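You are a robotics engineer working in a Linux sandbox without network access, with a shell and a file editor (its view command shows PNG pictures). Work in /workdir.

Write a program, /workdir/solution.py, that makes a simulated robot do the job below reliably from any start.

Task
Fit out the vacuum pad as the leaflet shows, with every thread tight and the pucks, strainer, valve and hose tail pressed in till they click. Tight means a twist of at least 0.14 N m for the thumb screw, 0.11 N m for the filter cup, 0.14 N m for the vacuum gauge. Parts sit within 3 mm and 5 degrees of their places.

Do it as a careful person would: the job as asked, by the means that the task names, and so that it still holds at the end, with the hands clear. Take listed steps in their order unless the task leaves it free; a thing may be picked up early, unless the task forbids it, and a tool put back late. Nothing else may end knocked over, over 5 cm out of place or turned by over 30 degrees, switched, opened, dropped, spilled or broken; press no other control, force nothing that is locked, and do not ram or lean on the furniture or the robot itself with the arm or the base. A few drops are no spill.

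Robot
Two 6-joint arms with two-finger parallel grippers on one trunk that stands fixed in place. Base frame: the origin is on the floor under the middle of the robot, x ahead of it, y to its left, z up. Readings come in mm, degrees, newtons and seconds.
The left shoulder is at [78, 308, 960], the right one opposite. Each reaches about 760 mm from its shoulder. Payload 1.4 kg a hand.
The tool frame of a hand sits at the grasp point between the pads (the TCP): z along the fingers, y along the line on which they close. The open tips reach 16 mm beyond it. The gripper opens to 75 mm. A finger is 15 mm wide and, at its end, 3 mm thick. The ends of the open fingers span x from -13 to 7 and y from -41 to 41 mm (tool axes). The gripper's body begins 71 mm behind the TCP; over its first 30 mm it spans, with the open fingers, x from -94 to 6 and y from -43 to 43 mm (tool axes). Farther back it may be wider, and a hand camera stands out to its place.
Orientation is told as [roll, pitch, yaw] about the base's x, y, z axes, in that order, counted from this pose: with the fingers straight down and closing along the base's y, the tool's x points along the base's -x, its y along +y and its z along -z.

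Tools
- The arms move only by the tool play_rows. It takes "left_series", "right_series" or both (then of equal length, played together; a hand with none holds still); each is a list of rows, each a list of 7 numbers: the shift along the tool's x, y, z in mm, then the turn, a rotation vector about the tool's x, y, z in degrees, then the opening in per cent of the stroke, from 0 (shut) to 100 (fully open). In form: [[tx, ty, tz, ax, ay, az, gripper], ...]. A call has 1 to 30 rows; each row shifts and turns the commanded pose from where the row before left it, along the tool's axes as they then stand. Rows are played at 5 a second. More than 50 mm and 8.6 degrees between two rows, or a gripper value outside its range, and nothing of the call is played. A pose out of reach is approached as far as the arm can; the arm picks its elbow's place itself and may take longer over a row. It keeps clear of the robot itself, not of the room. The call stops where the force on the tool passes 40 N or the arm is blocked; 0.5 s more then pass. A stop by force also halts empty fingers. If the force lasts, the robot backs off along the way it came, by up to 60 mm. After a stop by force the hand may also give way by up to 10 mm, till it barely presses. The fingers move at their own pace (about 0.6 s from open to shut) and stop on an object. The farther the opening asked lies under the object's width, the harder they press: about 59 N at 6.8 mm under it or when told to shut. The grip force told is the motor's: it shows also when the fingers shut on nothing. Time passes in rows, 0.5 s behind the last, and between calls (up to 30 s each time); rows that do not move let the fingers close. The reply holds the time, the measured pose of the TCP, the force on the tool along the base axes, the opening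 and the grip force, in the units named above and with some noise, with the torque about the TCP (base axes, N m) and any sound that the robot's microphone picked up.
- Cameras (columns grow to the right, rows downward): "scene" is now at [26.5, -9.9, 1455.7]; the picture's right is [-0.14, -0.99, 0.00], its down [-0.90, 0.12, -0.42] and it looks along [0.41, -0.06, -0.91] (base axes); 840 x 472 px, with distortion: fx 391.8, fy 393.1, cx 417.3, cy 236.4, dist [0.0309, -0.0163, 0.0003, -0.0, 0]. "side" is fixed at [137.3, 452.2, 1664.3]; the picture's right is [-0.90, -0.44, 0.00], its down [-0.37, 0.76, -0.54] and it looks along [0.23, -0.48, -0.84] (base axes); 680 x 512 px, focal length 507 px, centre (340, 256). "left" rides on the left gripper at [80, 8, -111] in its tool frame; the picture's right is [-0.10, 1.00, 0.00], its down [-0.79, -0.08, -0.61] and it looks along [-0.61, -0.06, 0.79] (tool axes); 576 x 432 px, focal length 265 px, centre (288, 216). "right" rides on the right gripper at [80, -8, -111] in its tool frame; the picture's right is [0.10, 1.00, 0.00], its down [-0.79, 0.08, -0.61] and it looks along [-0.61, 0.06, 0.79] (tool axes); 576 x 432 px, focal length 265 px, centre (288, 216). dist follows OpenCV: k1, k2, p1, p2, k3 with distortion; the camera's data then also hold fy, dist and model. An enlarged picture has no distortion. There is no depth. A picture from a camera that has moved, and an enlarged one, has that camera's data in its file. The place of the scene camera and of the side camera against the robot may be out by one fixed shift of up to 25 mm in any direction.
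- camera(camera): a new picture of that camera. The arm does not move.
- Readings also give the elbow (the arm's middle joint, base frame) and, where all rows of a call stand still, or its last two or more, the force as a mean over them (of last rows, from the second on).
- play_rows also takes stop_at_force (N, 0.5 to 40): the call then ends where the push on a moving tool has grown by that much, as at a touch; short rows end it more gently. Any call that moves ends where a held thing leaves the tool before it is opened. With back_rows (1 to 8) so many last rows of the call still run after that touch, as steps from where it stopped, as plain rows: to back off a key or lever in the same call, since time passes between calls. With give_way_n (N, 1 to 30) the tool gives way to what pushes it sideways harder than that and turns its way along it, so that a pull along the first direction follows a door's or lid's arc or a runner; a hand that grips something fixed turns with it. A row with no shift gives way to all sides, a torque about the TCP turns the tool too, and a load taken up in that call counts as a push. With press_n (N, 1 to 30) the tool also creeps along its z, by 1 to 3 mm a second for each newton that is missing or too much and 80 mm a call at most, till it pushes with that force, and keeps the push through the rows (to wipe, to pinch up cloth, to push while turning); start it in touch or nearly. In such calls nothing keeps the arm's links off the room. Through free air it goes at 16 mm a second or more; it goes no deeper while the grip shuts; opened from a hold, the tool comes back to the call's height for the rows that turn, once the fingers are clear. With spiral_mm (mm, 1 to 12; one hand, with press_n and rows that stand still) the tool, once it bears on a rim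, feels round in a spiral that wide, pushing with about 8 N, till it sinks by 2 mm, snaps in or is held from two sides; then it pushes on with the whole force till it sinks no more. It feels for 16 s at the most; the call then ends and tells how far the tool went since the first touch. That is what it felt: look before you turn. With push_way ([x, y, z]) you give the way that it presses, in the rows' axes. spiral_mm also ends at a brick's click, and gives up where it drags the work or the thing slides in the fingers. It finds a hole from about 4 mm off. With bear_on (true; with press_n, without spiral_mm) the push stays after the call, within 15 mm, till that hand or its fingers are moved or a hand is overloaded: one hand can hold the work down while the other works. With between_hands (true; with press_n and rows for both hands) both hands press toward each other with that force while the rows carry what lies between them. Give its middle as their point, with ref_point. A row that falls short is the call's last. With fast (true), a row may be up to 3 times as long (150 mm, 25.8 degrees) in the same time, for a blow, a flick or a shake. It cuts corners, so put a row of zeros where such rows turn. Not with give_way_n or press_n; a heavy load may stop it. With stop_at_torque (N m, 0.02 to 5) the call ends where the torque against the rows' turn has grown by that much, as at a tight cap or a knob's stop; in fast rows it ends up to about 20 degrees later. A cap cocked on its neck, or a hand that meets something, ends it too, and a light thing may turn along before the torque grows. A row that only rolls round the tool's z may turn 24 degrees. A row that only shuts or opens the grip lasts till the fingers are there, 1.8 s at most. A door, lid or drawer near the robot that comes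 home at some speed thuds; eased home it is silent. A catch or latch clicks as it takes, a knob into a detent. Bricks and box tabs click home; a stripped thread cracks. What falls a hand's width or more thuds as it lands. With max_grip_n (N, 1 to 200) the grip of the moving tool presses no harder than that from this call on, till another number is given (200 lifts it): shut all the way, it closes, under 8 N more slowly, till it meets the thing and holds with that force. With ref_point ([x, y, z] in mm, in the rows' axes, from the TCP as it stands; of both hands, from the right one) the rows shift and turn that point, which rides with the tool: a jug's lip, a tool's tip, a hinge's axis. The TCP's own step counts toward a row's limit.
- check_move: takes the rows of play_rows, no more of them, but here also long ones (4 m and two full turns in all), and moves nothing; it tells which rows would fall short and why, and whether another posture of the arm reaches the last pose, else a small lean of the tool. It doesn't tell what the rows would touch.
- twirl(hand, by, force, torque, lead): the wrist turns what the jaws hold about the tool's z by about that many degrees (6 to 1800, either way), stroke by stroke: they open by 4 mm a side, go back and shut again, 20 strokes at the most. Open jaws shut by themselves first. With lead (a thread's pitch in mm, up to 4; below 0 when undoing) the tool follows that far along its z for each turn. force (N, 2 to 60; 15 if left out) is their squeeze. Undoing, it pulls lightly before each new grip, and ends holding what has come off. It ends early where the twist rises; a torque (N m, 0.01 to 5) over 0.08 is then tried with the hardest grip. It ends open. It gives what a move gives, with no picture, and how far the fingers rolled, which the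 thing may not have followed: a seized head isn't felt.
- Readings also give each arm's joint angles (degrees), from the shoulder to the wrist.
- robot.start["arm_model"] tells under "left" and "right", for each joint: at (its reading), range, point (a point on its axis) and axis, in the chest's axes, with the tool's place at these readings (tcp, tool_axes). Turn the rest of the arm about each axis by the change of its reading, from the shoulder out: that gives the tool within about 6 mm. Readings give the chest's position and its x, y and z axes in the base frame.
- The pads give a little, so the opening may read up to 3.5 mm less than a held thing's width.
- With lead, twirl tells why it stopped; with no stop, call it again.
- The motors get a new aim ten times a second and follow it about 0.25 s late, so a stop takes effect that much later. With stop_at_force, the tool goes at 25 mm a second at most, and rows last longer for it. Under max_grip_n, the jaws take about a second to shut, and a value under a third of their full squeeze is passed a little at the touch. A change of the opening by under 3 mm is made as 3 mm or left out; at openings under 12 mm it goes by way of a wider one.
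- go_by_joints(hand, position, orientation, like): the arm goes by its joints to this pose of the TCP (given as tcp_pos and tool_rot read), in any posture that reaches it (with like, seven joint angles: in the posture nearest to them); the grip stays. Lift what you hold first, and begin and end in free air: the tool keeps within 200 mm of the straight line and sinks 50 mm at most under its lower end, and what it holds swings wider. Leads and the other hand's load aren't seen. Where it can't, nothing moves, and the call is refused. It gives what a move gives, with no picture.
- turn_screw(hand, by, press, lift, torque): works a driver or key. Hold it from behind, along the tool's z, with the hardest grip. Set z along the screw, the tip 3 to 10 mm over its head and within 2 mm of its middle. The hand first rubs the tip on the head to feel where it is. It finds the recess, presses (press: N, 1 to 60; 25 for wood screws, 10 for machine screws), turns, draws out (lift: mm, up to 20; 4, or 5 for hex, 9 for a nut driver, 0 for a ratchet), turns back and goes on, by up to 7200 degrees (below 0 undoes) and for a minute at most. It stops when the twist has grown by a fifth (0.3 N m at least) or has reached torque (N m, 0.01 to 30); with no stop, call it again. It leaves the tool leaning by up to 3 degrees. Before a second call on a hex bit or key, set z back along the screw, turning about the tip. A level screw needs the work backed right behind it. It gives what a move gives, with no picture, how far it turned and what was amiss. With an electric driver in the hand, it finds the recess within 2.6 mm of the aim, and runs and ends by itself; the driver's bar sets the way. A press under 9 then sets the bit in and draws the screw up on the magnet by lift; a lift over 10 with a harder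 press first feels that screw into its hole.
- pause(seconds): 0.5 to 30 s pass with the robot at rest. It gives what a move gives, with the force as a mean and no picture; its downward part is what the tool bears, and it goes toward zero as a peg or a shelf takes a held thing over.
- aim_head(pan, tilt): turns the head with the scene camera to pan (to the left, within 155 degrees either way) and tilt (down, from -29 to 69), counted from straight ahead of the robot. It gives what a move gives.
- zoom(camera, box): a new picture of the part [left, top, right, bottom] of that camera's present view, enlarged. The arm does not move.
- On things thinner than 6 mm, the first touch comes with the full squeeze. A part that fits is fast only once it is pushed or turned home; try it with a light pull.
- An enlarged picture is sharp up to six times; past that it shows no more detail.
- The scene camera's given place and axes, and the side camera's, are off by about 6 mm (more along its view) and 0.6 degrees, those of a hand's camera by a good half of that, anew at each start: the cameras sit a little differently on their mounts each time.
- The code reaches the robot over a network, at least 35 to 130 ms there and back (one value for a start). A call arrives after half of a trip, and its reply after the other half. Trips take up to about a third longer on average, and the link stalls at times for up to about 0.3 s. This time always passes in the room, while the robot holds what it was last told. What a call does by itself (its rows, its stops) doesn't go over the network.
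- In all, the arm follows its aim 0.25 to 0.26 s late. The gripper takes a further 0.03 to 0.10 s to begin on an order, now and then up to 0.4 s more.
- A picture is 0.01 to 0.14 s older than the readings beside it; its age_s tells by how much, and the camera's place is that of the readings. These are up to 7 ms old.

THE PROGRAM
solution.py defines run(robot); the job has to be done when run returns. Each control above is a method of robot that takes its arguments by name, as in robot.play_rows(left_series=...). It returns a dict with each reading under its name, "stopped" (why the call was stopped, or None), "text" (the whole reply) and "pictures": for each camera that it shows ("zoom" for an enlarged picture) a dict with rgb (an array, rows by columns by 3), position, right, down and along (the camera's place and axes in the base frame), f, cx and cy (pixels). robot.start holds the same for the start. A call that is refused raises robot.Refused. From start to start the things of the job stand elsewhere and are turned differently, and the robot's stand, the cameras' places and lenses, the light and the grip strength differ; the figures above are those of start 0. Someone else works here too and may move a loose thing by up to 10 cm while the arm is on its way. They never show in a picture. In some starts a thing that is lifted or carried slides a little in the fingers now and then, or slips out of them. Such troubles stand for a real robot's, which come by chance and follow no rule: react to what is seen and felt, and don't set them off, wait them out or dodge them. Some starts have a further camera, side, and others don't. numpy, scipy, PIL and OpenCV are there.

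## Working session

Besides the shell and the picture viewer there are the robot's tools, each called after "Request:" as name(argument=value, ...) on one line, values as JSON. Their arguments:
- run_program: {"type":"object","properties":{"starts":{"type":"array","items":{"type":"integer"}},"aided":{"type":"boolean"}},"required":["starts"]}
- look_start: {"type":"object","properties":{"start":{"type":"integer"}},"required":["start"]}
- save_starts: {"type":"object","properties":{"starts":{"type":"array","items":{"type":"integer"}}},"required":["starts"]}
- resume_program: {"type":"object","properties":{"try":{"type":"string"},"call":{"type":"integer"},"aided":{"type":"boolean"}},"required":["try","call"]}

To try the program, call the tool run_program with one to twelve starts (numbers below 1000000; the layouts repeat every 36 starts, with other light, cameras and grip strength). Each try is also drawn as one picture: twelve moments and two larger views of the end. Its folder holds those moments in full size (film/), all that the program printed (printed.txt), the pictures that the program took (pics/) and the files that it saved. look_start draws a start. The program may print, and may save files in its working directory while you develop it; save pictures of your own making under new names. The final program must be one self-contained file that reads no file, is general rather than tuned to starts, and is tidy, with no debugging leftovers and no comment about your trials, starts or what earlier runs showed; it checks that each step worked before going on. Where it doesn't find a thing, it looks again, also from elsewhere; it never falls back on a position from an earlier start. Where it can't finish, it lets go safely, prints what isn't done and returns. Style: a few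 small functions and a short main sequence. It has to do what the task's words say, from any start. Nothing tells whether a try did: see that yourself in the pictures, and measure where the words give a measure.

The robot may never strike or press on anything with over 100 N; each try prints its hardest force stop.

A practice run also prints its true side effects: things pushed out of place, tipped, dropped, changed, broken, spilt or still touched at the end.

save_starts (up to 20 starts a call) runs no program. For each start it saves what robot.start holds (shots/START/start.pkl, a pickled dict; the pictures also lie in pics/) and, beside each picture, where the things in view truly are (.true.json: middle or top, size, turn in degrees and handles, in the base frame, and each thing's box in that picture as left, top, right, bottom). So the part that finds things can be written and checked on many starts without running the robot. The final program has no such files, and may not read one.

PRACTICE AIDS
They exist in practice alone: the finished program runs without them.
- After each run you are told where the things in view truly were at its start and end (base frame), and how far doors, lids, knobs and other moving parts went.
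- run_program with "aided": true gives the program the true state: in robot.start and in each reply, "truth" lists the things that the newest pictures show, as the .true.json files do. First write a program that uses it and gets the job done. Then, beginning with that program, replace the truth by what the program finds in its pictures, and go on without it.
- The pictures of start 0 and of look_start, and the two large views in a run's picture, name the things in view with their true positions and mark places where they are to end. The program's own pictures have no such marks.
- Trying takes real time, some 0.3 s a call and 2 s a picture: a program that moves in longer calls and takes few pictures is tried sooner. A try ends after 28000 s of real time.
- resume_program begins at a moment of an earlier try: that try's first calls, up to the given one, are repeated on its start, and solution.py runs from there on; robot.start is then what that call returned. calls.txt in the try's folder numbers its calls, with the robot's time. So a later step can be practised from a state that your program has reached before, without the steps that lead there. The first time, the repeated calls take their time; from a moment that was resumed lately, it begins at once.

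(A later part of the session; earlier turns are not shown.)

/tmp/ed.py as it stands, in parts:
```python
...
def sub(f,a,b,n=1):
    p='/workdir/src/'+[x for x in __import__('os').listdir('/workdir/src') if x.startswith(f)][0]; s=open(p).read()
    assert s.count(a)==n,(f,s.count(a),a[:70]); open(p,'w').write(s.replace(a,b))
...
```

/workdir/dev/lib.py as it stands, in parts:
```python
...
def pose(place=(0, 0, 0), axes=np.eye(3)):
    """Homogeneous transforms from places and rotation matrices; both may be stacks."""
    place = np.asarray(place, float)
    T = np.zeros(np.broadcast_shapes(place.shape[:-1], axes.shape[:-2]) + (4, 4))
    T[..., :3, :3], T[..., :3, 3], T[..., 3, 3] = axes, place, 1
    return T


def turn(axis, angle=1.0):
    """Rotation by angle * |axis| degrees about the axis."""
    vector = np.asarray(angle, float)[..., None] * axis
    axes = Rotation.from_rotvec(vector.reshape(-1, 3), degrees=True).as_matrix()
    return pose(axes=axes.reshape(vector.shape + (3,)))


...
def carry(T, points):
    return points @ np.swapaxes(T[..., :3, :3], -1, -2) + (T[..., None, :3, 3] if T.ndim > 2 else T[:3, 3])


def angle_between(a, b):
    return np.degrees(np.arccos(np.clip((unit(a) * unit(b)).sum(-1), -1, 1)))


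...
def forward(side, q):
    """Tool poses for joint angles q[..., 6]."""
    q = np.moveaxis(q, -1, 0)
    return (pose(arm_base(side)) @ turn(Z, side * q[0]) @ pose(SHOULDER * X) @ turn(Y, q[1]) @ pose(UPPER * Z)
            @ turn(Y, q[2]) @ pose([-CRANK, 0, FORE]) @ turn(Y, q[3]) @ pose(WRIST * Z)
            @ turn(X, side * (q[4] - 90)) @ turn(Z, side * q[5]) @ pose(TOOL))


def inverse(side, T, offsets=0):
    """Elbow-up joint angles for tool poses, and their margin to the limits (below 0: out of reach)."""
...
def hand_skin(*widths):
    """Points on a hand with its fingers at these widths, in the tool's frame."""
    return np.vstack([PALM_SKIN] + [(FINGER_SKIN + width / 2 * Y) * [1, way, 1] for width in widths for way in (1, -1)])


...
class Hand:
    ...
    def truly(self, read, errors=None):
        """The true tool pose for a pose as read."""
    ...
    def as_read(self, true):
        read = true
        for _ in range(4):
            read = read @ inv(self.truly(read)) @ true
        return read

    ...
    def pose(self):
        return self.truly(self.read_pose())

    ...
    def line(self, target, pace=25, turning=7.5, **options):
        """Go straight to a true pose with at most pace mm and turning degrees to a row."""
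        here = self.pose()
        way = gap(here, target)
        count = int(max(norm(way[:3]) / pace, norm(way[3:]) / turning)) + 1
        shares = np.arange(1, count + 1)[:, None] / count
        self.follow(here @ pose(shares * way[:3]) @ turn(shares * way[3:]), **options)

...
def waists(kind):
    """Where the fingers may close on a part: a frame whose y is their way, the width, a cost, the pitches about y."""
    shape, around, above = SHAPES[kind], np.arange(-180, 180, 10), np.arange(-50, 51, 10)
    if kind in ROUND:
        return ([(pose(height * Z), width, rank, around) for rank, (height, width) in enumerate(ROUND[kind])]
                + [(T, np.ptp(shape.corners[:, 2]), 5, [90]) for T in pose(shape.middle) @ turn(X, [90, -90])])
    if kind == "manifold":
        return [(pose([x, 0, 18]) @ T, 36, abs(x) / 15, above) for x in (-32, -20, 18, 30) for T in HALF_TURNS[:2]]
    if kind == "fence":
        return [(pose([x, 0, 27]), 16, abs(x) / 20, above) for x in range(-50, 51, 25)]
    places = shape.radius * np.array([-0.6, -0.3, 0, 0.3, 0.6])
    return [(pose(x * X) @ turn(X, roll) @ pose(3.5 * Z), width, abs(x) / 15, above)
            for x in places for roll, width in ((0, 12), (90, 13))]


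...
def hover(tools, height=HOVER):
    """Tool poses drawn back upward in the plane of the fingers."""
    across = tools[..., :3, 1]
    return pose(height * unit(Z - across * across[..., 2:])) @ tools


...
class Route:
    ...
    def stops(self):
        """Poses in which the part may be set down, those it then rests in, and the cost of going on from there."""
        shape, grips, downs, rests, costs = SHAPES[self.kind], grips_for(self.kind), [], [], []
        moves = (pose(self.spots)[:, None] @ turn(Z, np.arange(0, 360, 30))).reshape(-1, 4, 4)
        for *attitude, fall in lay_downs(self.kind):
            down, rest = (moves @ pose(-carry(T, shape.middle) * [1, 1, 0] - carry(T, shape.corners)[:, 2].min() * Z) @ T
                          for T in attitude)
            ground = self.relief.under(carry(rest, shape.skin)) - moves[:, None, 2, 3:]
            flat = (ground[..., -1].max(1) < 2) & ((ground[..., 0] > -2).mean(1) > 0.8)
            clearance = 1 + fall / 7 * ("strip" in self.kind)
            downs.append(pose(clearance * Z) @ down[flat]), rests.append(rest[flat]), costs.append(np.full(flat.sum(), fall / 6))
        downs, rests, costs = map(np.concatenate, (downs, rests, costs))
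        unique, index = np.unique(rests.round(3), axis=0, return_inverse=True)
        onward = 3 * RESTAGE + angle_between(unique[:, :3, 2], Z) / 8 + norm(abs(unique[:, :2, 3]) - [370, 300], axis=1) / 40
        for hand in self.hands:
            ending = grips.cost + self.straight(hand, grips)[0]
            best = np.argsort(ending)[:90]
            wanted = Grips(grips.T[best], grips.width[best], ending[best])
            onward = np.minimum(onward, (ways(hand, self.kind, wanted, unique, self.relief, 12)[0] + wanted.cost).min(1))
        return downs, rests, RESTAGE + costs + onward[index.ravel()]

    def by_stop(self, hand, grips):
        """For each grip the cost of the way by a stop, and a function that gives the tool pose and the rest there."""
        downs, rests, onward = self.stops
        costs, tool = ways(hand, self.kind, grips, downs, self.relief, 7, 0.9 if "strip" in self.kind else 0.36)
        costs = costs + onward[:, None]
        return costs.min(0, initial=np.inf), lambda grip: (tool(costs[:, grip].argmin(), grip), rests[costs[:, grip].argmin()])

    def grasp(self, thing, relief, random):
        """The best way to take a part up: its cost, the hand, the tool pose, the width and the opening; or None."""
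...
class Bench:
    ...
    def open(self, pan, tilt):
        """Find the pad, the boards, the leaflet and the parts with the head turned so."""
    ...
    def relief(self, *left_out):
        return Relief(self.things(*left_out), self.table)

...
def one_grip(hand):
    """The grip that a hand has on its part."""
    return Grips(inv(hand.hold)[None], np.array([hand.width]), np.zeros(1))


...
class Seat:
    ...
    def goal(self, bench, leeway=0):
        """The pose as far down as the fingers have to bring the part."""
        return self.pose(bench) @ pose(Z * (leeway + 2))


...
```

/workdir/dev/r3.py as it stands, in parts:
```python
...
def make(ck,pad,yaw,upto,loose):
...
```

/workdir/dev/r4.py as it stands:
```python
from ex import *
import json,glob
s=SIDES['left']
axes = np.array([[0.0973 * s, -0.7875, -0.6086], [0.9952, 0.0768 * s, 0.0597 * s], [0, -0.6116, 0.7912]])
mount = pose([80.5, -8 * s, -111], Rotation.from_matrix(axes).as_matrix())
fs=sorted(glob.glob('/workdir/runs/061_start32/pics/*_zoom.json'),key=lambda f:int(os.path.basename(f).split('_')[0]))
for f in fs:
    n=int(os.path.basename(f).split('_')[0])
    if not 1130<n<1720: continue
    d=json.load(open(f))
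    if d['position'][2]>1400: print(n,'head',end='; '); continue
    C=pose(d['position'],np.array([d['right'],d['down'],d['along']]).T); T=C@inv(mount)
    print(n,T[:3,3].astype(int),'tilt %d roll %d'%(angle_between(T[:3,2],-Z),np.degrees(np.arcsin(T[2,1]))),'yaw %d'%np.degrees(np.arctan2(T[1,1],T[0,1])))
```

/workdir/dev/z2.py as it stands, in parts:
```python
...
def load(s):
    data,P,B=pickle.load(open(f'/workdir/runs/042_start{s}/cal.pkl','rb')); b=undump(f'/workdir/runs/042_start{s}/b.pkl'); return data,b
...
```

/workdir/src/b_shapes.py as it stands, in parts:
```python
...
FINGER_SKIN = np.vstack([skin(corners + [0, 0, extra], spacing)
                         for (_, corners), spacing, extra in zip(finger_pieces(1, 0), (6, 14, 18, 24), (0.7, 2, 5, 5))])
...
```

```bash
cd /workdir; for s in 32 13; do grep -E "PEEK|hold|STOP|TROUBLE" runs/065_start$s/log.txt | cut -c1-150; done
```

```text
hold A [-45.7   0.   31.5]
PEEK pushed [490.0, 22.0, 786.0] 121.0 151 tool [429.8   4.2 792.9] roll -60.18 11.3 [0.0, 0.5, 4.1]
PEEK back [486.0, 27.0, 783.0] 121.0 180 tool [422.4  26.1 797.7] roll -61.32 21.1 [2.6, -2.6, 1.2]
hold B [-0.5  0.2 16.6]
PEEK pushed [427.0, -381.0, 767.0] 31.0 120 tool [ 408.2 -382.2  776.2] roll 60.09 10.4 [-0.9, 0.2, 3.1]
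PEEK open [437.0, -375.0, 764.0] 30.0 180 tool [ 410.9 -381.3  779.4] roll 61.16 20.2 [-1.6, 0.4, 3.5]
PEEK back [436.0, -375.0, 764.0] 30.0 180 tool [ 394.8 -390.5  780.6] roll 61.09 20.2 [1.5, 0.6, 3.5]
hold A [ 0.9  0.2 15.3]
PEEK pushed [428.0, -381.0, 767.0] 31.0 119 tool [ 409.5 -383.2  776. ] roll 60.36 10.4 [-0.7, 0.7, 4.7]
PEEK back [424.0, -383.0, 764.0] -119.0 90 tool [ 390.7 -394.5  780. ] roll 61.63 20.2 [1.8, 0.9, 1.6]
hold B [ 2.7 -0.1 14.7]
PEEK pushed [433.0, -385.0, 767.0] -150.0 29 tool [ 412.3 -385.7  776.3] roll 60.34 11.1 [-1.4, -0.2, 4.1]
PEEK open [441.0, -380.0, 764.0] -138.0 90 tool [ 414.2 -385.4  780.2] roll 61.44 20.9 [-1.2, 0.6, 4.1]
PEEK back [441.0, -380.0, 764.0] -110.0 90 tool [ 398.5 -394.8  780.8] roll 61.39 20.9 [0.2, 1.0, 0.6]
hold A [ 3.6 -0.1 14. ]
PEEK pushed [432.0, -385.0, 767.0] -151.0 30 tool [ 412.6 -386.1  776.2] roll 60.12 11.3 [-0.4, 0.3, 4.1]
PEEK back [438.0, -381.0, 764.0] -116.0 90 tool [ 393.1 -398.1  780.6] roll 61.6 21.0 [-0.1, 0.7, 2.1]
hold B [ 2.5 -0.  14.7]
PEEK pushed [431.0, -384.0, 767.0] -150.0 30 tool [ 410.6 -384.2  776.3] roll 60.15 11.2 [-1.5, 0.1, 4.8]
PEEK open [440.0, -379.0, 764.0] -131.0 90 tool [ 413.2 -383.9  780.2] roll 61.25 21.0 [-1.6, -0.1, 4.1]
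PEEK back [440.0, -379.0, 764.0] -113.0 90 tool [ 398.3 -393.7  780.8] roll 61.38 21.0 [2.4, 0.6, 0.2]
hold A [ 1.3 -0.  16.4]
PEEK pushed [429.0, -380.0, 767.0] -150.0 29 tool [ 408.4 -383.1  776. ] roll 60.7 11.1 [-1.2, -0.6, 3.9]
PEEK back [422.0, -383.0, 764.0] -150.0 0 tool [ 388.8 -395.5  780.6] roll 61.38 20.9 [1.7, 0.7, 1.8]
hold B [ 0.9  0.2 17. ]
PEEK pushed [427.0, -380.0, 767.0] -149.0 60 tool [ 408.3 -382.5  775.9] roll 60.18 10.4 [-1.6, 1.0, 3.5]
PEEK open [429.0, -379.0, 766.0] -150.0 58 tool [ 410.7 -382.1  779.8] roll 61.29 20.2 [-1.6, -0.3, 3.8]
PEEK back [426.0, -381.0, 764.0] 79.0 90 tool [ 393.9 -391.3  780.3] roll 61.4 20.2 [1.4, 0.8, 0.9]
hold A [-22.5   0.   23.6]
PEEK pushed [401.0, -33.0, 786.0] -90.0 151 tool [371.9  -8.  802.8] roll -60.49 11.4 [-1.4, 1.9, 4.4]
PEEK back [400.0, -41.0, 783.0] -52.0 90 tool [372.8  15.7 807.2] roll -61.54 21.1 [1.7, -2.3, 2.1]
hold B [-2.2 -0.2 15.2]
PEEK pushed [403.0, -29.0, 787.0] 56.0 29 tool [393.4 -30.  804.3] roll 61.0 11.4 [-1.3, -0.6, 3.7]
PEEK open [403.0, -29.0, 785.0] 57.0 24 tool [394.4 -29.3 805.5] roll 61.41 21.1 [-1.1, -2.5, 5.4]
PEEK back [401.0, -32.0, 783.0] 57.0 0 tool [385.9 -43.8 806.3] roll 61.82 21.3 [1.0, 0.6, 0.1]
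hold A [ 0.2 -0.3 16.2]
PEEK pushed [402.0, -34.0, 785.0] 59.0 61 tool [392.9 -32.1 801.2] roll 60.0 10.4 [-1.2, -0.1, 3.0]
PEEK back [395.0, -45.0, 783.0] 124.0 90 tool [383.  -53.3 805.7] roll 61.33 20.3 [0.7, 1.3, 0.7]
hold B [-2.1 -0.  14.7]
PEEK pushed [402.0, -31.0, 786.0] -120.0 151 tool [392.5 -29.5 801.5] roll 60.6 11.4 [-0.9, -1.8, 3.5]
PEEK open [406.0, -24.0, 783.0] -120.0 90 tool [394.6 -27.7 806.4] roll 61.91 21.5 [0.5, 0.2, -0.4]
PEEK back [406.0, -24.0, 783.0] -168.0 90 tool [386.1 -43.2 806.2] roll 61.62 21.1 [0.4, 2.7, 0.6]
hold A [-0.4  0.  15.6]
PEEK pushed [442.0, -173.0, 769.0] -91.0 151 tool [ 437.1 -173.9  785.6] roll 60.36 11.4 [-1.7, -0.3, 3.8]
PEEK back [441.0, -166.0, 766.0] -99.0 90 tool [ 436.8 -195.6  789.5] roll 61.77 21.1 [-1.0, 1.8, 2.6]
hold B [-1.8 -0.1 15.8]
PEEK pushed [401.0, -28.0, 786.0] -123.0 152 tool [391.4 -30.  803.7] roll 60.69 11.4 [-0.5, -0.3, 4.0]
PEEK open [401.0, -29.0, 785.0] -123.0 157 tool [392.3 -29.2 805.5] roll 61.2 21.1 [-1.7, -2.8, 6.1]
PEEK back [399.0, -32.0, 783.0] -123.0 180 tool [384.  -44.4 806.4] roll 61.72 21.3 [0.9, 0.6, 0.1]
hold A [ 1.7  0.1 13.3]
PEEK pushed [399.0, -34.0, 787.0] 61.0 119 tool [394.7 -30.5 801.2] roll 60.4 10.4 [-2.2, -0.9, 3.9]
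PEEK back [393.0, -45.0, 783.0] 121.0 90 tool [385.4 -51.6 805.6] roll 61.62 20.1 [1.5, 1.4, 1.6]
```

```bash
cd /workdir; python3 mont.py 2 900 runs/061_start32/film/08_1539s.png runs/061_start32/film/09_1891s.png runs/061_start32/film/10_2594s.png runs/064_start32/film/$(ls runs/064_start32/film | sed -n 9p); sed -n 1,132p src/a_geometry.py | sed -n '70,132p'
```

```text
    return np.concatenate([D[..., :3, 3], rotvec(D)], -1)


def carry(T, points):
    return points @ np.swapaxes(T[..., :3, :3], -1, -2) + (T[..., None, :3, 3] if T.ndim > 2 else T[:3, 3])


def angle_between(a, b):
    return np.degrees(np.arccos(np.clip((unit(a) * unit(b)).sum(-1), -1, 1)))


def swing(a, b):
    """The shortest rotation that lays direction a on direction b."""
    return turn(unit(np.cross(a, b) + 1e-7 * np.cross(a, [0.6, 0.8, 0.1])), angle_between(a, b))


def about(point, T):
    """T applied about a point instead of the origin."""
    return pose(point) @ T @ pose(-np.asarray(point, float))


def ease(share):
    return (1 - np.cos(np.pi * share)) / 2


# ---------------------------------------------------------------- arm kinematics

SIDES = {"left": -1, "right": 1}
SHOULDER, UPPER, FORE, CRANK, WRIST, TOOL = 20, 264, 245, 60, 74, np.array([44, 0, 166.4])
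LOWEST, HIGHEST = np.array([-148, -88, 28, -88, 2, -118]), np.array([173, 118, 175, 88, 178, 118])
STRETCH = 509  # from the shoulder to the wrist; an arm that is straighter than that is hard to guide


def arm_base(side):
    return np.array([60.0, -300 * side, 960])


def forward(side, q):
    """Tool poses for joint angles q[..., 6]."""
    q = np.moveaxis(q, -1, 0)
    return (pose(arm_base(side)) @ turn(Z, side * q[0]) @ pose(SHOULDER * X) @ turn(Y, q[1]) @ pose(UPPER * Z)
            @ turn(Y, q[2]) @ pose([-CRANK, 0, FORE]) @ turn(Y, q[3]) @ pose(WRIST * Z)
            @ turn(X, side * (q[4] - 90)) @ turn(Z, side * q[5]) @ pose(TOOL))


def inverse(side, T, offsets=0):
    """Elbow-up joint angles for tool poses, and their margin to the limits (below 0: out of reach)."""
    wrist = T[..., :3, 3] - T[..., :3, :3] @ TOOL - arm_base(side)
    heading = np.arctan2(wrist[..., 1], wrist[..., 0])
    M = (turn(Z, -np.degrees(heading)) @ T)[..., :3, :3]
    pitch = np.arctan2(M[..., 0, 2], M[..., 2, 2]) % (2 * np.pi)
    out = np.hypot(wrist[..., 0], wrist[..., 1]) - SHOULDER - WRIST * np.sin(pitch)
    up, fore = wrist[..., 2] - WRIST * np.cos(pitch), np.hypot(FORE, CRANK)
    span = np.hypot(out, up)
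    bend = np.arccos(np.maximum((np.minimum(span, STRETCH + 2) ** 2 - UPPER ** 2 - fore ** 2) / (2 * UPPER * fore), -1))
    lean = np.arctan2(out, up) - np.arctan2(fore * np.sin(bend), UPPER + fore * np.cos(bend))
    elbow = bend + np.arctan2(CRANK, FORE)
    q = np.degrees(np.stack([side * heading, lean, elbow, pitch - lean - elbow,
                             np.pi / 2 - side * np.arcsin(np.clip(M[..., 1, 2], -1, 1)),
                             side * np.arctan2(M[..., 1, 0], M[..., 1, 1])], -1)) - offsets
    return q, np.minimum(np.minimum(q - LOWEST, HIGHEST - q).min(-1), (STRETCH - span) / 2)
```

View /workdir/pics/m.png

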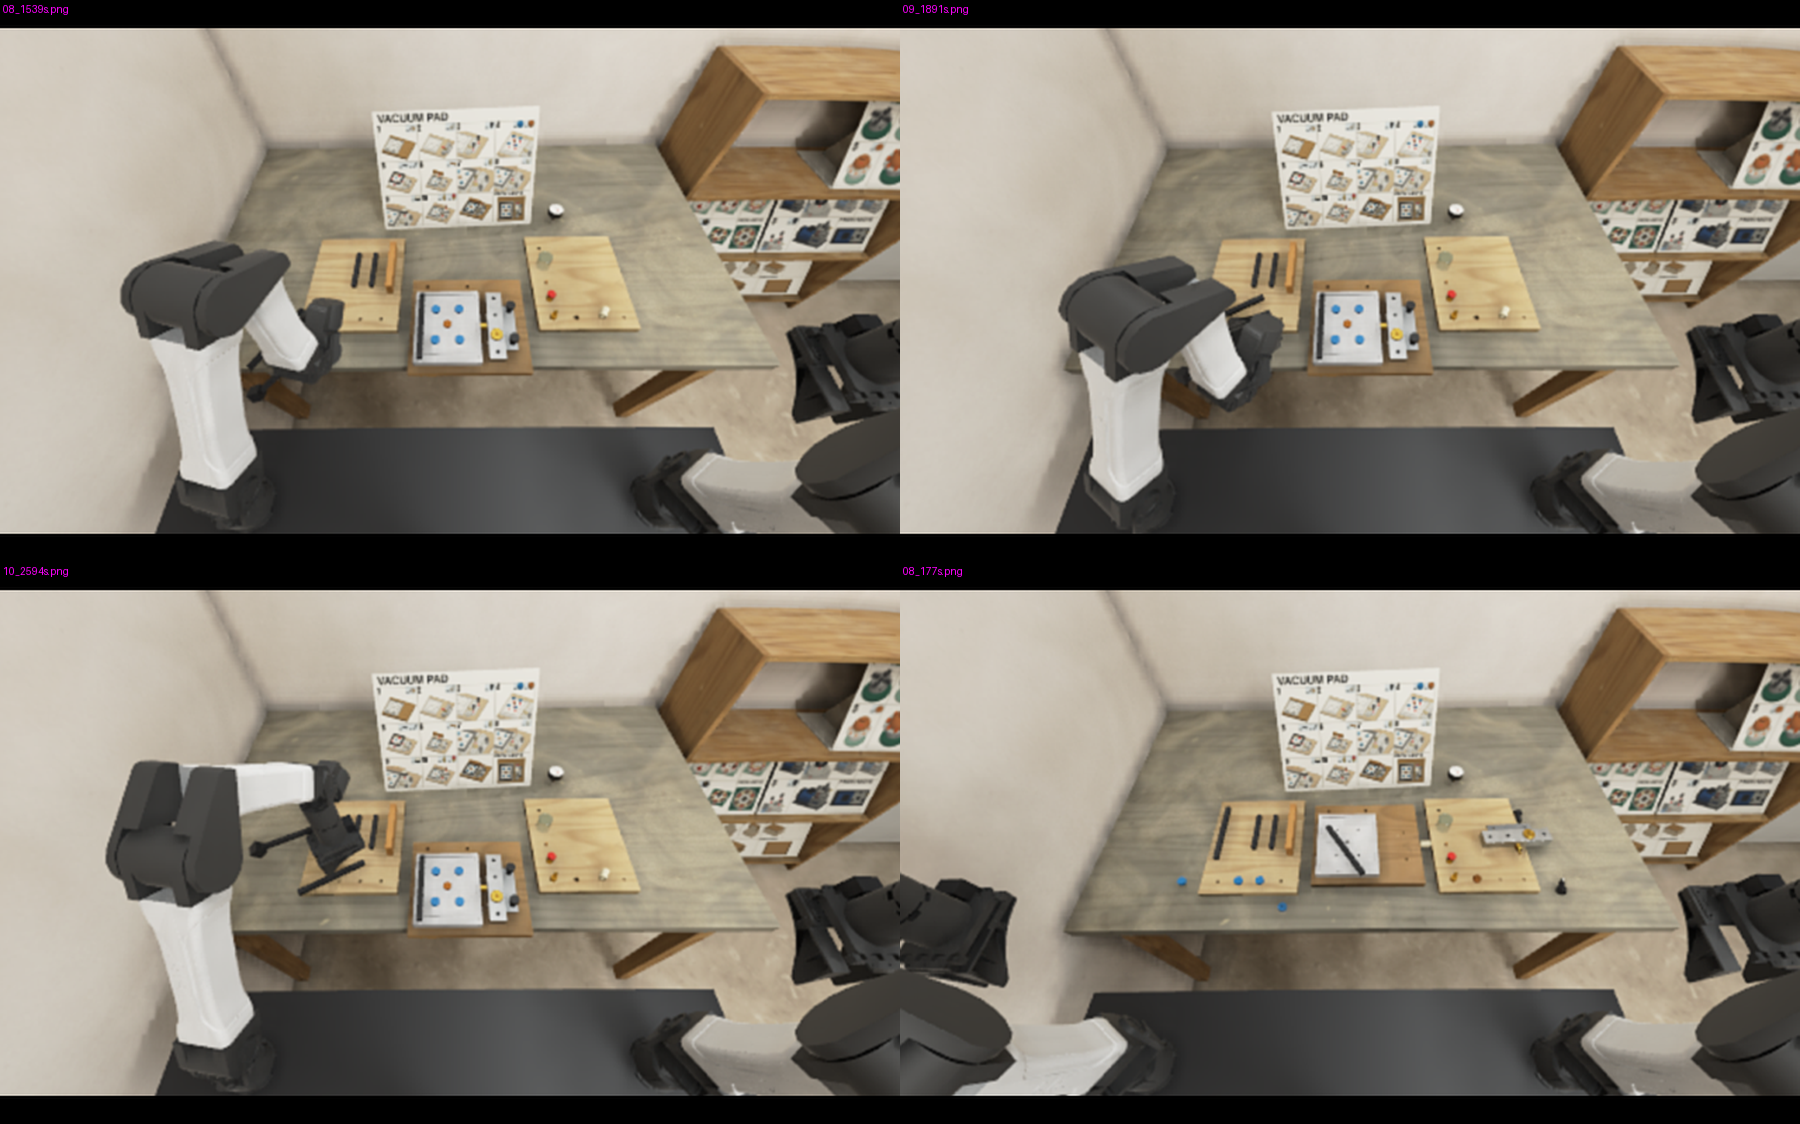

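```bash
cd /workdir; sed -i 's/1130<n<1720/1715<n<2300/' dev/r4.py; (cd dev; python3 r4.py | sed 's/[0-9]* head; //g' | cut -c1-70 | head -60); ls runs/061_start32/pics | grep png | sort -n | head -4; python3 - <<'EOF'
import sys; sys.path.insert(0,'/workdir/dev')
import glob,cv2,json,numpy as np
f=sorted(glob.glob('/workdir/runs/061_start32/pics/*_zoom.png'),key=lambda f:int(f.split('/')[-1].split('_')[0]))[0]
im=cv2.imread(f); d=json.load(open(f[:-3]+'json')); R=np.array([d['right'],d['down'],d['along']])
im=cv2.resize(im,None,fx=2,fy=2,interpolation=cv2.INTER_CUBIC)
def pr(p):
    c=R@(np.array(p)-d['position']); return (int(2*(d['cx']+d['f']*c[0]/c[2])),int(2*(d['cy']+d['f']*c[1]/c[2])))
for y in (-700,-640,560,620,700): cv2.line(im,pr([250,y,740]),pr([1100,y,740]),(0,0,255),1); cv2.putText(im,str(y),pr([250,y,740]),0,0.5,(0,0,255))
for x in (150,165,200): cv2.line(im,pr([x,-300,900]),pr([x,300,900]),(0,255,0),1); cv2.putText(im,str(x),pr([x,0,900]),0,0.5,(0,255,0))
cv2.imwrite('/workdir/pics/m.png',im)
EOF
```

```text
1717 [438 174 822] tilt 9 roll 0 yaw 149
1743 [434 242 887] tilt 26 roll -26 yaw 85
1746 [437 172 821] tilt 9 roll 0 yaw 148
1753 [434 173 821] tilt 9 roll 0 yaw 148
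1766 [370 235 855] tilt 43 roll -27 yaw -168
1770 [437 176 823] tilt 9 roll 0 yaw 149
1781 [435 176 820] tilt 9 roll 0 yaw 149
1794 [363 239 870] tilt 44 roll -23 yaw -160
1797 [435 177 822] tilt 9 roll 0 yaw 150
1806 [433 174 820] tilt 9 roll 0 yaw 149
1819 [370 192 888] tilt 28 roll -23 yaw -168
1822 [436 175 822] tilt 9 roll 0 yaw 150
1829 [435 175 821] tilt 9 roll 0 yaw 150
1842 [374 204 850] tilt 37 roll -31 yaw -167
1845 [437 174 823] tilt 9 roll 0 yaw 150
1853 [438 176 821] tilt 9 roll 0 yaw 150
1883 [430 220 875] tilt 23 roll -22 yaw 98
1886 [440 172 823] tilt 9 roll 0 yaw 149
1895 [435 174 821] tilt 9 roll 0 yaw 149
1920 [418 322 881] tilt 19 roll -19 yaw 98
1923 [430 279 818] tilt 1 roll 0 yaw 29
1932 [426 281 816] tilt 1 roll -1 yaw 29
1945 [419 316 878] tilt 13 roll -4 yaw 32
1949 [428 279 817] tilt 0 roll 0 yaw 29
1956 [427 279 814] tilt 0 roll 0 yaw 29
1969 [369 263 851] tilt 35 roll 31 yaw -14
1972 [437 286 821] tilt 10 roll 0 yaw 28
1983 [436 287 820] tilt 9 roll 0 yaw 28
1998 [339 362 818] tilt 46 roll 22 yaw -17
2001 [392 429 804] tilt 10 roll 0 yaw 57
2010 [394 428 803] tilt 10 roll 0 yaw 58
2023 [340 371 829] tilt 41 roll 25 yaw -10
2026 [397 433 802] tilt 10 roll 0 yaw 59
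2033 [397 432 800] tilt 9 roll 0 yaw 60
000_left.png
000_right.png
000_scene.png
000_side.png
```

View /workdir/pics/m.png

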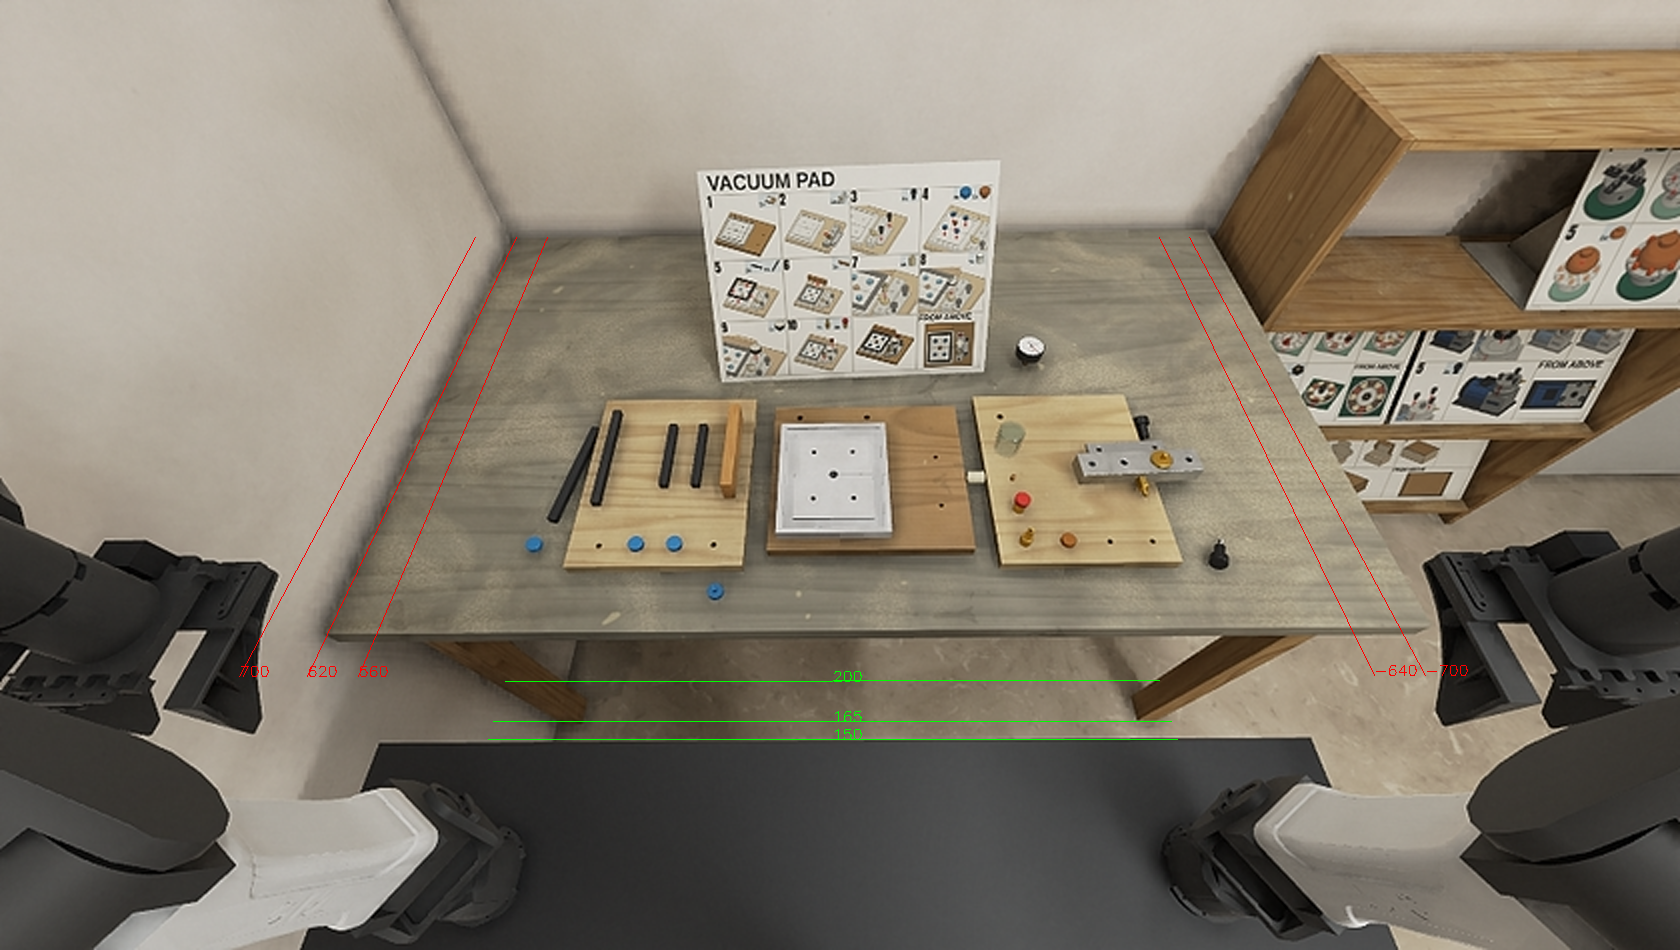

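```bash
cd /workdir; cat > dev/r6.py <<'EOF'
from r3 import *
b,S=make(0,(408,-40),-90,9,[('long strip',(396,427,746),149),('short strip',(560,242,764),0),('short strip',(560,198,764),0)])
b.boards[0].T=pose([530,245,b.table]); b.boards[1].T=pose([530,-325,b.table]); b.centre=np.array([530,-40,b.table]); b.leaflet.T=pose([715,-40,b.table])
seat=S[9]; th=b.loose[0]; hand=b.hands[0]; print('table',b.table)
for where,yaw in ((396,427,746),149),((435,175,764),60),((430,280,764),119):
  th.T=pose(np.array(where)+(b.table-740)*Z)@turn(Z,yaw)@turn(X,90)
  route=b.route('long strip',seat.goal(b),th); gr=route.grasp(th,b.relief(th),b.random)
  hand.hold=inv(gr.tool)@th.T; hand.width=13; hand.setbacks=[]
  for k in range(4):
    costs,stop=route.by_stop(hand,one_grip(hand)); tool,rest=stop(0)
    ends=inverse(hand.side,np.array([hand.as_read(hover(gr.tool)),hand.as_read(hover(tool))]))[0]
    path=hand.truly(forward(hand.side,ends[0]+np.outer(np.linspace(0,1,30),ends[1]-ends[0])))
    P=carry(path,hand_skin(13)); wr=carry(path,-TOOL[None])[:,0]; end=carry(tool,hand_skin(13))
    print(where,'%.1f'%costs[0],tool[:3,3].astype(int),'z',tool[:3,2],'x',tool[:3,0],'q',ends.astype(int).tolist()); print('    path maxy %d minx %d minz %d; end maxy %d minx %d; wrist end'%(P[...,1].max(),P[...,0].min(),P[...,2].min(),end[:,1].max(),end[:,0].min()),carry(tool,-TOOL).astype(int),'boom',carry(tool,np.array([105,0,-125])).astype(int))
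    hand.setbacks.append(tool)
EOF
cd dev; OMP_NUM_THREADS=1 python3 r6.py
```

```text
table 749.7216762735014
(396, 427, 746) 30.6 [380 425 769] z [ 0.7 -0.4 -0.5] x [-0.5 -0.9 -0. ] q [[-18, 37, 95, 46, 90, -49], [-55, 42, 121, 8, 30, 9]]
    path maxy 613 minx 171 minz 746; end maxy 594 minx 205; wrist end [277 535 852] boom [234 388 831]
(396, 427, 746) 30.6 [420 274 787] z [ 0.7  0.4 -0.5] x [-0.5  0.9 -0. ] q [[-18, 37, 95, 46, 90, -49], [30, 31, 148, -41, 138, -49]]
    path maxy 504 minx 211 minz 756; end maxy 328 minx 245; wrist end [317 164 870] boom [274 311 849]
(396, 427, 746) 30.6 [420 285 787] z [ 0.7 -0.4 -0.5] x [-0.5 -0.9 -0. ] q [[-18, 37, 95, 46, 90, -49], [-30, 31, 147, -40, 41, 48]]
    path maxy 504 minx 211 minz 738; end maxy 454 minx 245; wrist end [317 395 870] boom [274 248 849]
(396, 427, 746) 30.8 [ 420 -274  787] z [ 0.7 -0.4 -0.5] x [ 0.5  0.9 -0. ] q [[-18, 37, 95, 46, 90, -49], [69, 66, 69, -9, 123, -67]]
    path maxy 504 minx 175 minz 771; end maxy -112 minx 209; wrist end [ 273 -240  870] boom [ 379 -129  849]
(435, 175, 764) 30.6 [380 425 769] z [ 0.7 -0.4 -0.5] x [-0.5 -0.9  0. ] q [[9, 37, 91, 51, 89, 69], [-55, 42, 121, 8, 30, 9]]
    path maxy 613 minx 171 minz 771; end maxy 594 minx 205; wrist end [277 535 852] boom [234 388 831]
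(435, 175, 764) 30.6 [420 274 787] z [ 0.8  0.4 -0.5] x [-0.5  0.9  0. ] q [[9, 37, 91, 51, 89, 69], [30, 31, 148, -41, 138, -49]]
    path maxy 309 minx 211 minz 741; end maxy 328 minx 245; wrist end [317 164 870] boom [274 311 849]
(435, 175, 764) 30.6 [420 285 787] z [ 0.7 -0.4 -0.5] x [-0.5 -0.9  0. ] q [[9, 37, 91, 51, 89, 69], [-30, 31, 147, -40, 41, 48]]
    path maxy 473 minx 211 minz 766; end maxy 454 minx 245; wrist end [317 395 870] boom [274 248 849]
(435, 175, 764) 30.8 [ 420 -274  787] z [ 0.7 -0.4 -0.5] x [ 0.5  0.9 -0. ] q [[9, 37, 91, 51, 89, 69], [69, 66, 69, -9, 123, -67]]
    path maxy 285 minx 175 minz 760; end maxy -112 minx 209; wrist end [ 273 -240  870] boom [ 379 -129  849]
(430, 280, 764) 30.6 [380 425 769] z [ 0.7 -0.4 -0.5] x [-0.5 -0.9 -0. ] q [[5, 35, 94, 49, 90, -55], [-55, 42, 121, 8, 30, 9]]
    path maxy 613 minx 171 minz 751; end maxy 594 minx 205; wrist end [277 535 852] boom [234 388 831]
(430, 280, 764) 30.6 [420 274 787] z [ 0.7  0.4 -0.5] x [-0.5  0.9 -0. ] q [[5, 35, 94, 49, 90, -55], [30, 31, 148, -41, 138, -49]]
    path maxy 384 minx 211 minz 764; end maxy 328 minx 245; wrist end [317 164 870] boom [274 311 849]
(430, 280, 764) 30.6 [420 285 787] z [ 0.7 -0.4 -0.5] x [-0.5 -0.9 -0. ] q [[5, 35, 94, 49, 90, -55], [-30, 31, 147, -40, 41, 48]]
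    path maxy 473 minx 211 minz 744; end maxy 454 minx 245; wrist end [317 395 870] boom [274 248 849]
(430, 280, 764) 30.8 [ 420 -274  787] z [ 0.7 -0.4 -0.5] x [ 0.5  0.9 -0. ] q [[5, 35, 94, 49, 90, -55], [69, 66, 69, -9, 123, -67]]
    path maxy 384 minx 175 minz 782; end maxy -112 minx 209; wrist end [ 273 -240  870] boom [ 379 -129  849]
```

```bash
cd /workdir; tail -12 src/b_shapes.py; cd dev; cat > r7.py <<'EOF'
from ed import *
sub('f_','''    return [(pose(x * X) @ turn(X, roll) @ pose(3.5 * Z), width, abs(x) / 15, above)
            for x in places for roll, width in ((0, 12), (90, 13))]''','''    return [(pose(x * X) @ turn(X, roll) @ pose(height * Z), width, abs(x) / 15, above)
            for x in places for roll, width, height in ((0, 12, 3.5), (90, 13, 5.5))]''')
sub('f_','clearance = 1 + fall / 7 * ("strip" in self.kind)','clearance = 1 + fall / 10 * ("strip" in self.kind)')
EOF
python3 r7.py; cd ..; python3 build.py; cat > dev/r8.py <<'EOF'
from r3 import *
b,S=make(0,(408,-40),-90,9,[('long strip',(396,427,746),149),('short strip',(560,242,764),0),('short strip',(560,198,764),0)])
b.boards[0].T=pose([530,245,b.table]); b.boards[1].T=pose([530,-325,b.table]); b.centre=np.array([530,-40,b.table]); b.leaflet.T=pose([715,-40,b.table])
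seat=S[9]; th=b.loose[0]; hand=b.hands[0]
for where,yaw in ((396,427,746),149),((435,175,764),60),((430,280,764),119),((544,378,746),74):
  for roll in 0,90:
    th.T=pose(np.array(where)+(b.table-740)*Z)@turn(Z,yaw)@turn(X,roll)
    route=b.route('long strip',seat.goal(b),th); gr=route.grasp(th,b.relief(th),b.random); hand=gr.hand
    hand.hold=inv(gr.tool)@th.T@turn(X,90-roll); hand.width=13; hand.setbacks=[]
    costs,stop=route.by_stop(hand,one_grip(hand)); tool,rest=stop(0)
    print(where,roll,'%.1f %.1f'%(gr.cost,gr.effort),'tilt %d'%angle_between(gr.tool[:3,2],-Z),'overlap %.1f'%(th.T[2,3]+6.25-carry(gr.tool,FINGER_SKIN)[:,2].min()),'stop %.1f'%costs[0],tool[:3,3].astype(int),'roll %d'%np.degrees(np.arcsin(tool[2,1])))
EOF
cd dev; OMP_NUM_THREADS=1 python3 r8.py
```

```text
    def room(self, poses, points):
        """For each pose, how many of the margins a hand's points keep; 0 is a collision.

        Behind the fingers the points lie far apart, so there they need the widest margin."""
        kept = []
        for chunk in np.array_split(poses, len(poses) // 300 + 1):
            placed = carry(chunk, points)
            clear = placed[..., 2:] > self.under(placed)
            kept.append((clear.all(1) & clear[:, points[:, 2] < -35, -1:].all(1)).sum(1))
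        return np.concatenate(kept)


(396, 427, 746) 0 4.0 2.9 tilt 9 overlap 8.4 stop 53.3 [428 278 789] roll 0
(396, 427, 746) 90 33.4 2.8 tilt 0 overlap 5.5 stop 30.6 [376 427 770] roll -59
(435, 175, 764) 0 4.2 3.2 tilt 9 overlap 8.4 stop 53.3 [428 278 789] roll 0
(435, 175, 764) 90 33.2 2.6 tilt 0 overlap 5.5 stop 30.6 [376 427 770] roll -60
(430, 280, 764) 0 4.0 3.0 tilt 9 overlap 8.4 stop 53.3 [428 278 789] roll 0
(430, 280, 764) 90 33.0 2.7 tilt 9 overlap 6.4 stop 30.3 [ 418 -270  788] roll 60
(544, 378, 746) 0 5.9 4.8 tilt 9 overlap 7.9 stop 30.3 [ 417 -273  787] roll 60
(544, 378, 746) 90 35.0 4.8 tilt 9 overlap 5.9 stop 30.3 [ 416 -273  788] roll 59
```

```bash
cd /workdir; ls; wc -l src/*; cat solution.py
```

```text
build.py
dev
lst.py
mont.py
pics
runs
sh.py
shots
solution.py
src
start0
   132 src/a_geometry.py
   263 src/b_shapes.py
   233 src/c_vision.py
   183 src/d_survey.py
   255 src/e_arm.py
   227 src/f_plan.py
   264 src/g_bench.py
   592 src/h_skills.py
   128 src/i_main.py
  2277 total
import sys; sys.path.insert(0,'/workdir/dev')
from ex import *
W=[];K=[0];R=[]
def side(hand,width):
    note(' strip width',width); W.append(round(width,1))
    if abs(hand.hold[1,2])<0.7: hand.hold=hand.hold@turn(X,90); hand.held.T=hand.pose()@hand.hold
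    hand.width=13 if width>11.0 else 12
lib.tell_side=side
def peek(hand,label):
    p=hand.pose(); z=hand.link.robot.camera(camera=hand.name); t=z['truth']; t=t['things'] if isinstance(t,dict) else t
    x=min((x for x in t if 'long' in x['name']),key=lambda x:norm(np.array(x['centre'])-p[:3,3]))
    note('PEEK',label,x['centre'],x['yaw'],x['tilt'],'tool',p[:3,3],'roll',np.degrees(np.arcsin(p[2,1])),hand.reading('grip_width'),hand.reading('ft_force')); return x['tilt']
def tip(hand):
    v='AB'[K[0]%2]; K[0]+=1; note('hold',v,hand.hold[:3,3])
    here=pose(-3*Z)@hand.pose(); back=unit((hover(here) - here)[:3, 3] * [1, 1, 0])
    hand.line(here, 1.5, push=-2 * Z, rest=2); a=peek(hand,'pushed')
    if v=='A':
        hand.play(hand.lead(pose(np.outer(np.arange(4,29,4),back))@here,-2*Z),[0,0]+[hand.width+8]*5)
    else:
        hand.grip(hand.width+8); peek(hand,'open')
        hand.play(hand.lead(pose(np.outer(np.arange(4,21,4),back))@here,-1*Z))
    c=peek(hand,'back'); R.append((v,a,c,abs(a-c)<45))
lib.tip_over=tip
def once(b,seat,kind):
    th=max((t for t in b.loose if t.kind==kind),key=lambda t:t.middle()[1] if len(W)==0 else -norm(t.middle()-b.last))
    route=b.route(kind,seat.goal(b),th); hand=take(b,th,route); set_down(b,hand,route); b.last=th.middle()
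@safe
def run(robot):
    b=begin(robot); S=leaflet_steps()
    for k in range(8): persist(b,once,S[9],'long strip',tries=2)
    print(W,R)
```

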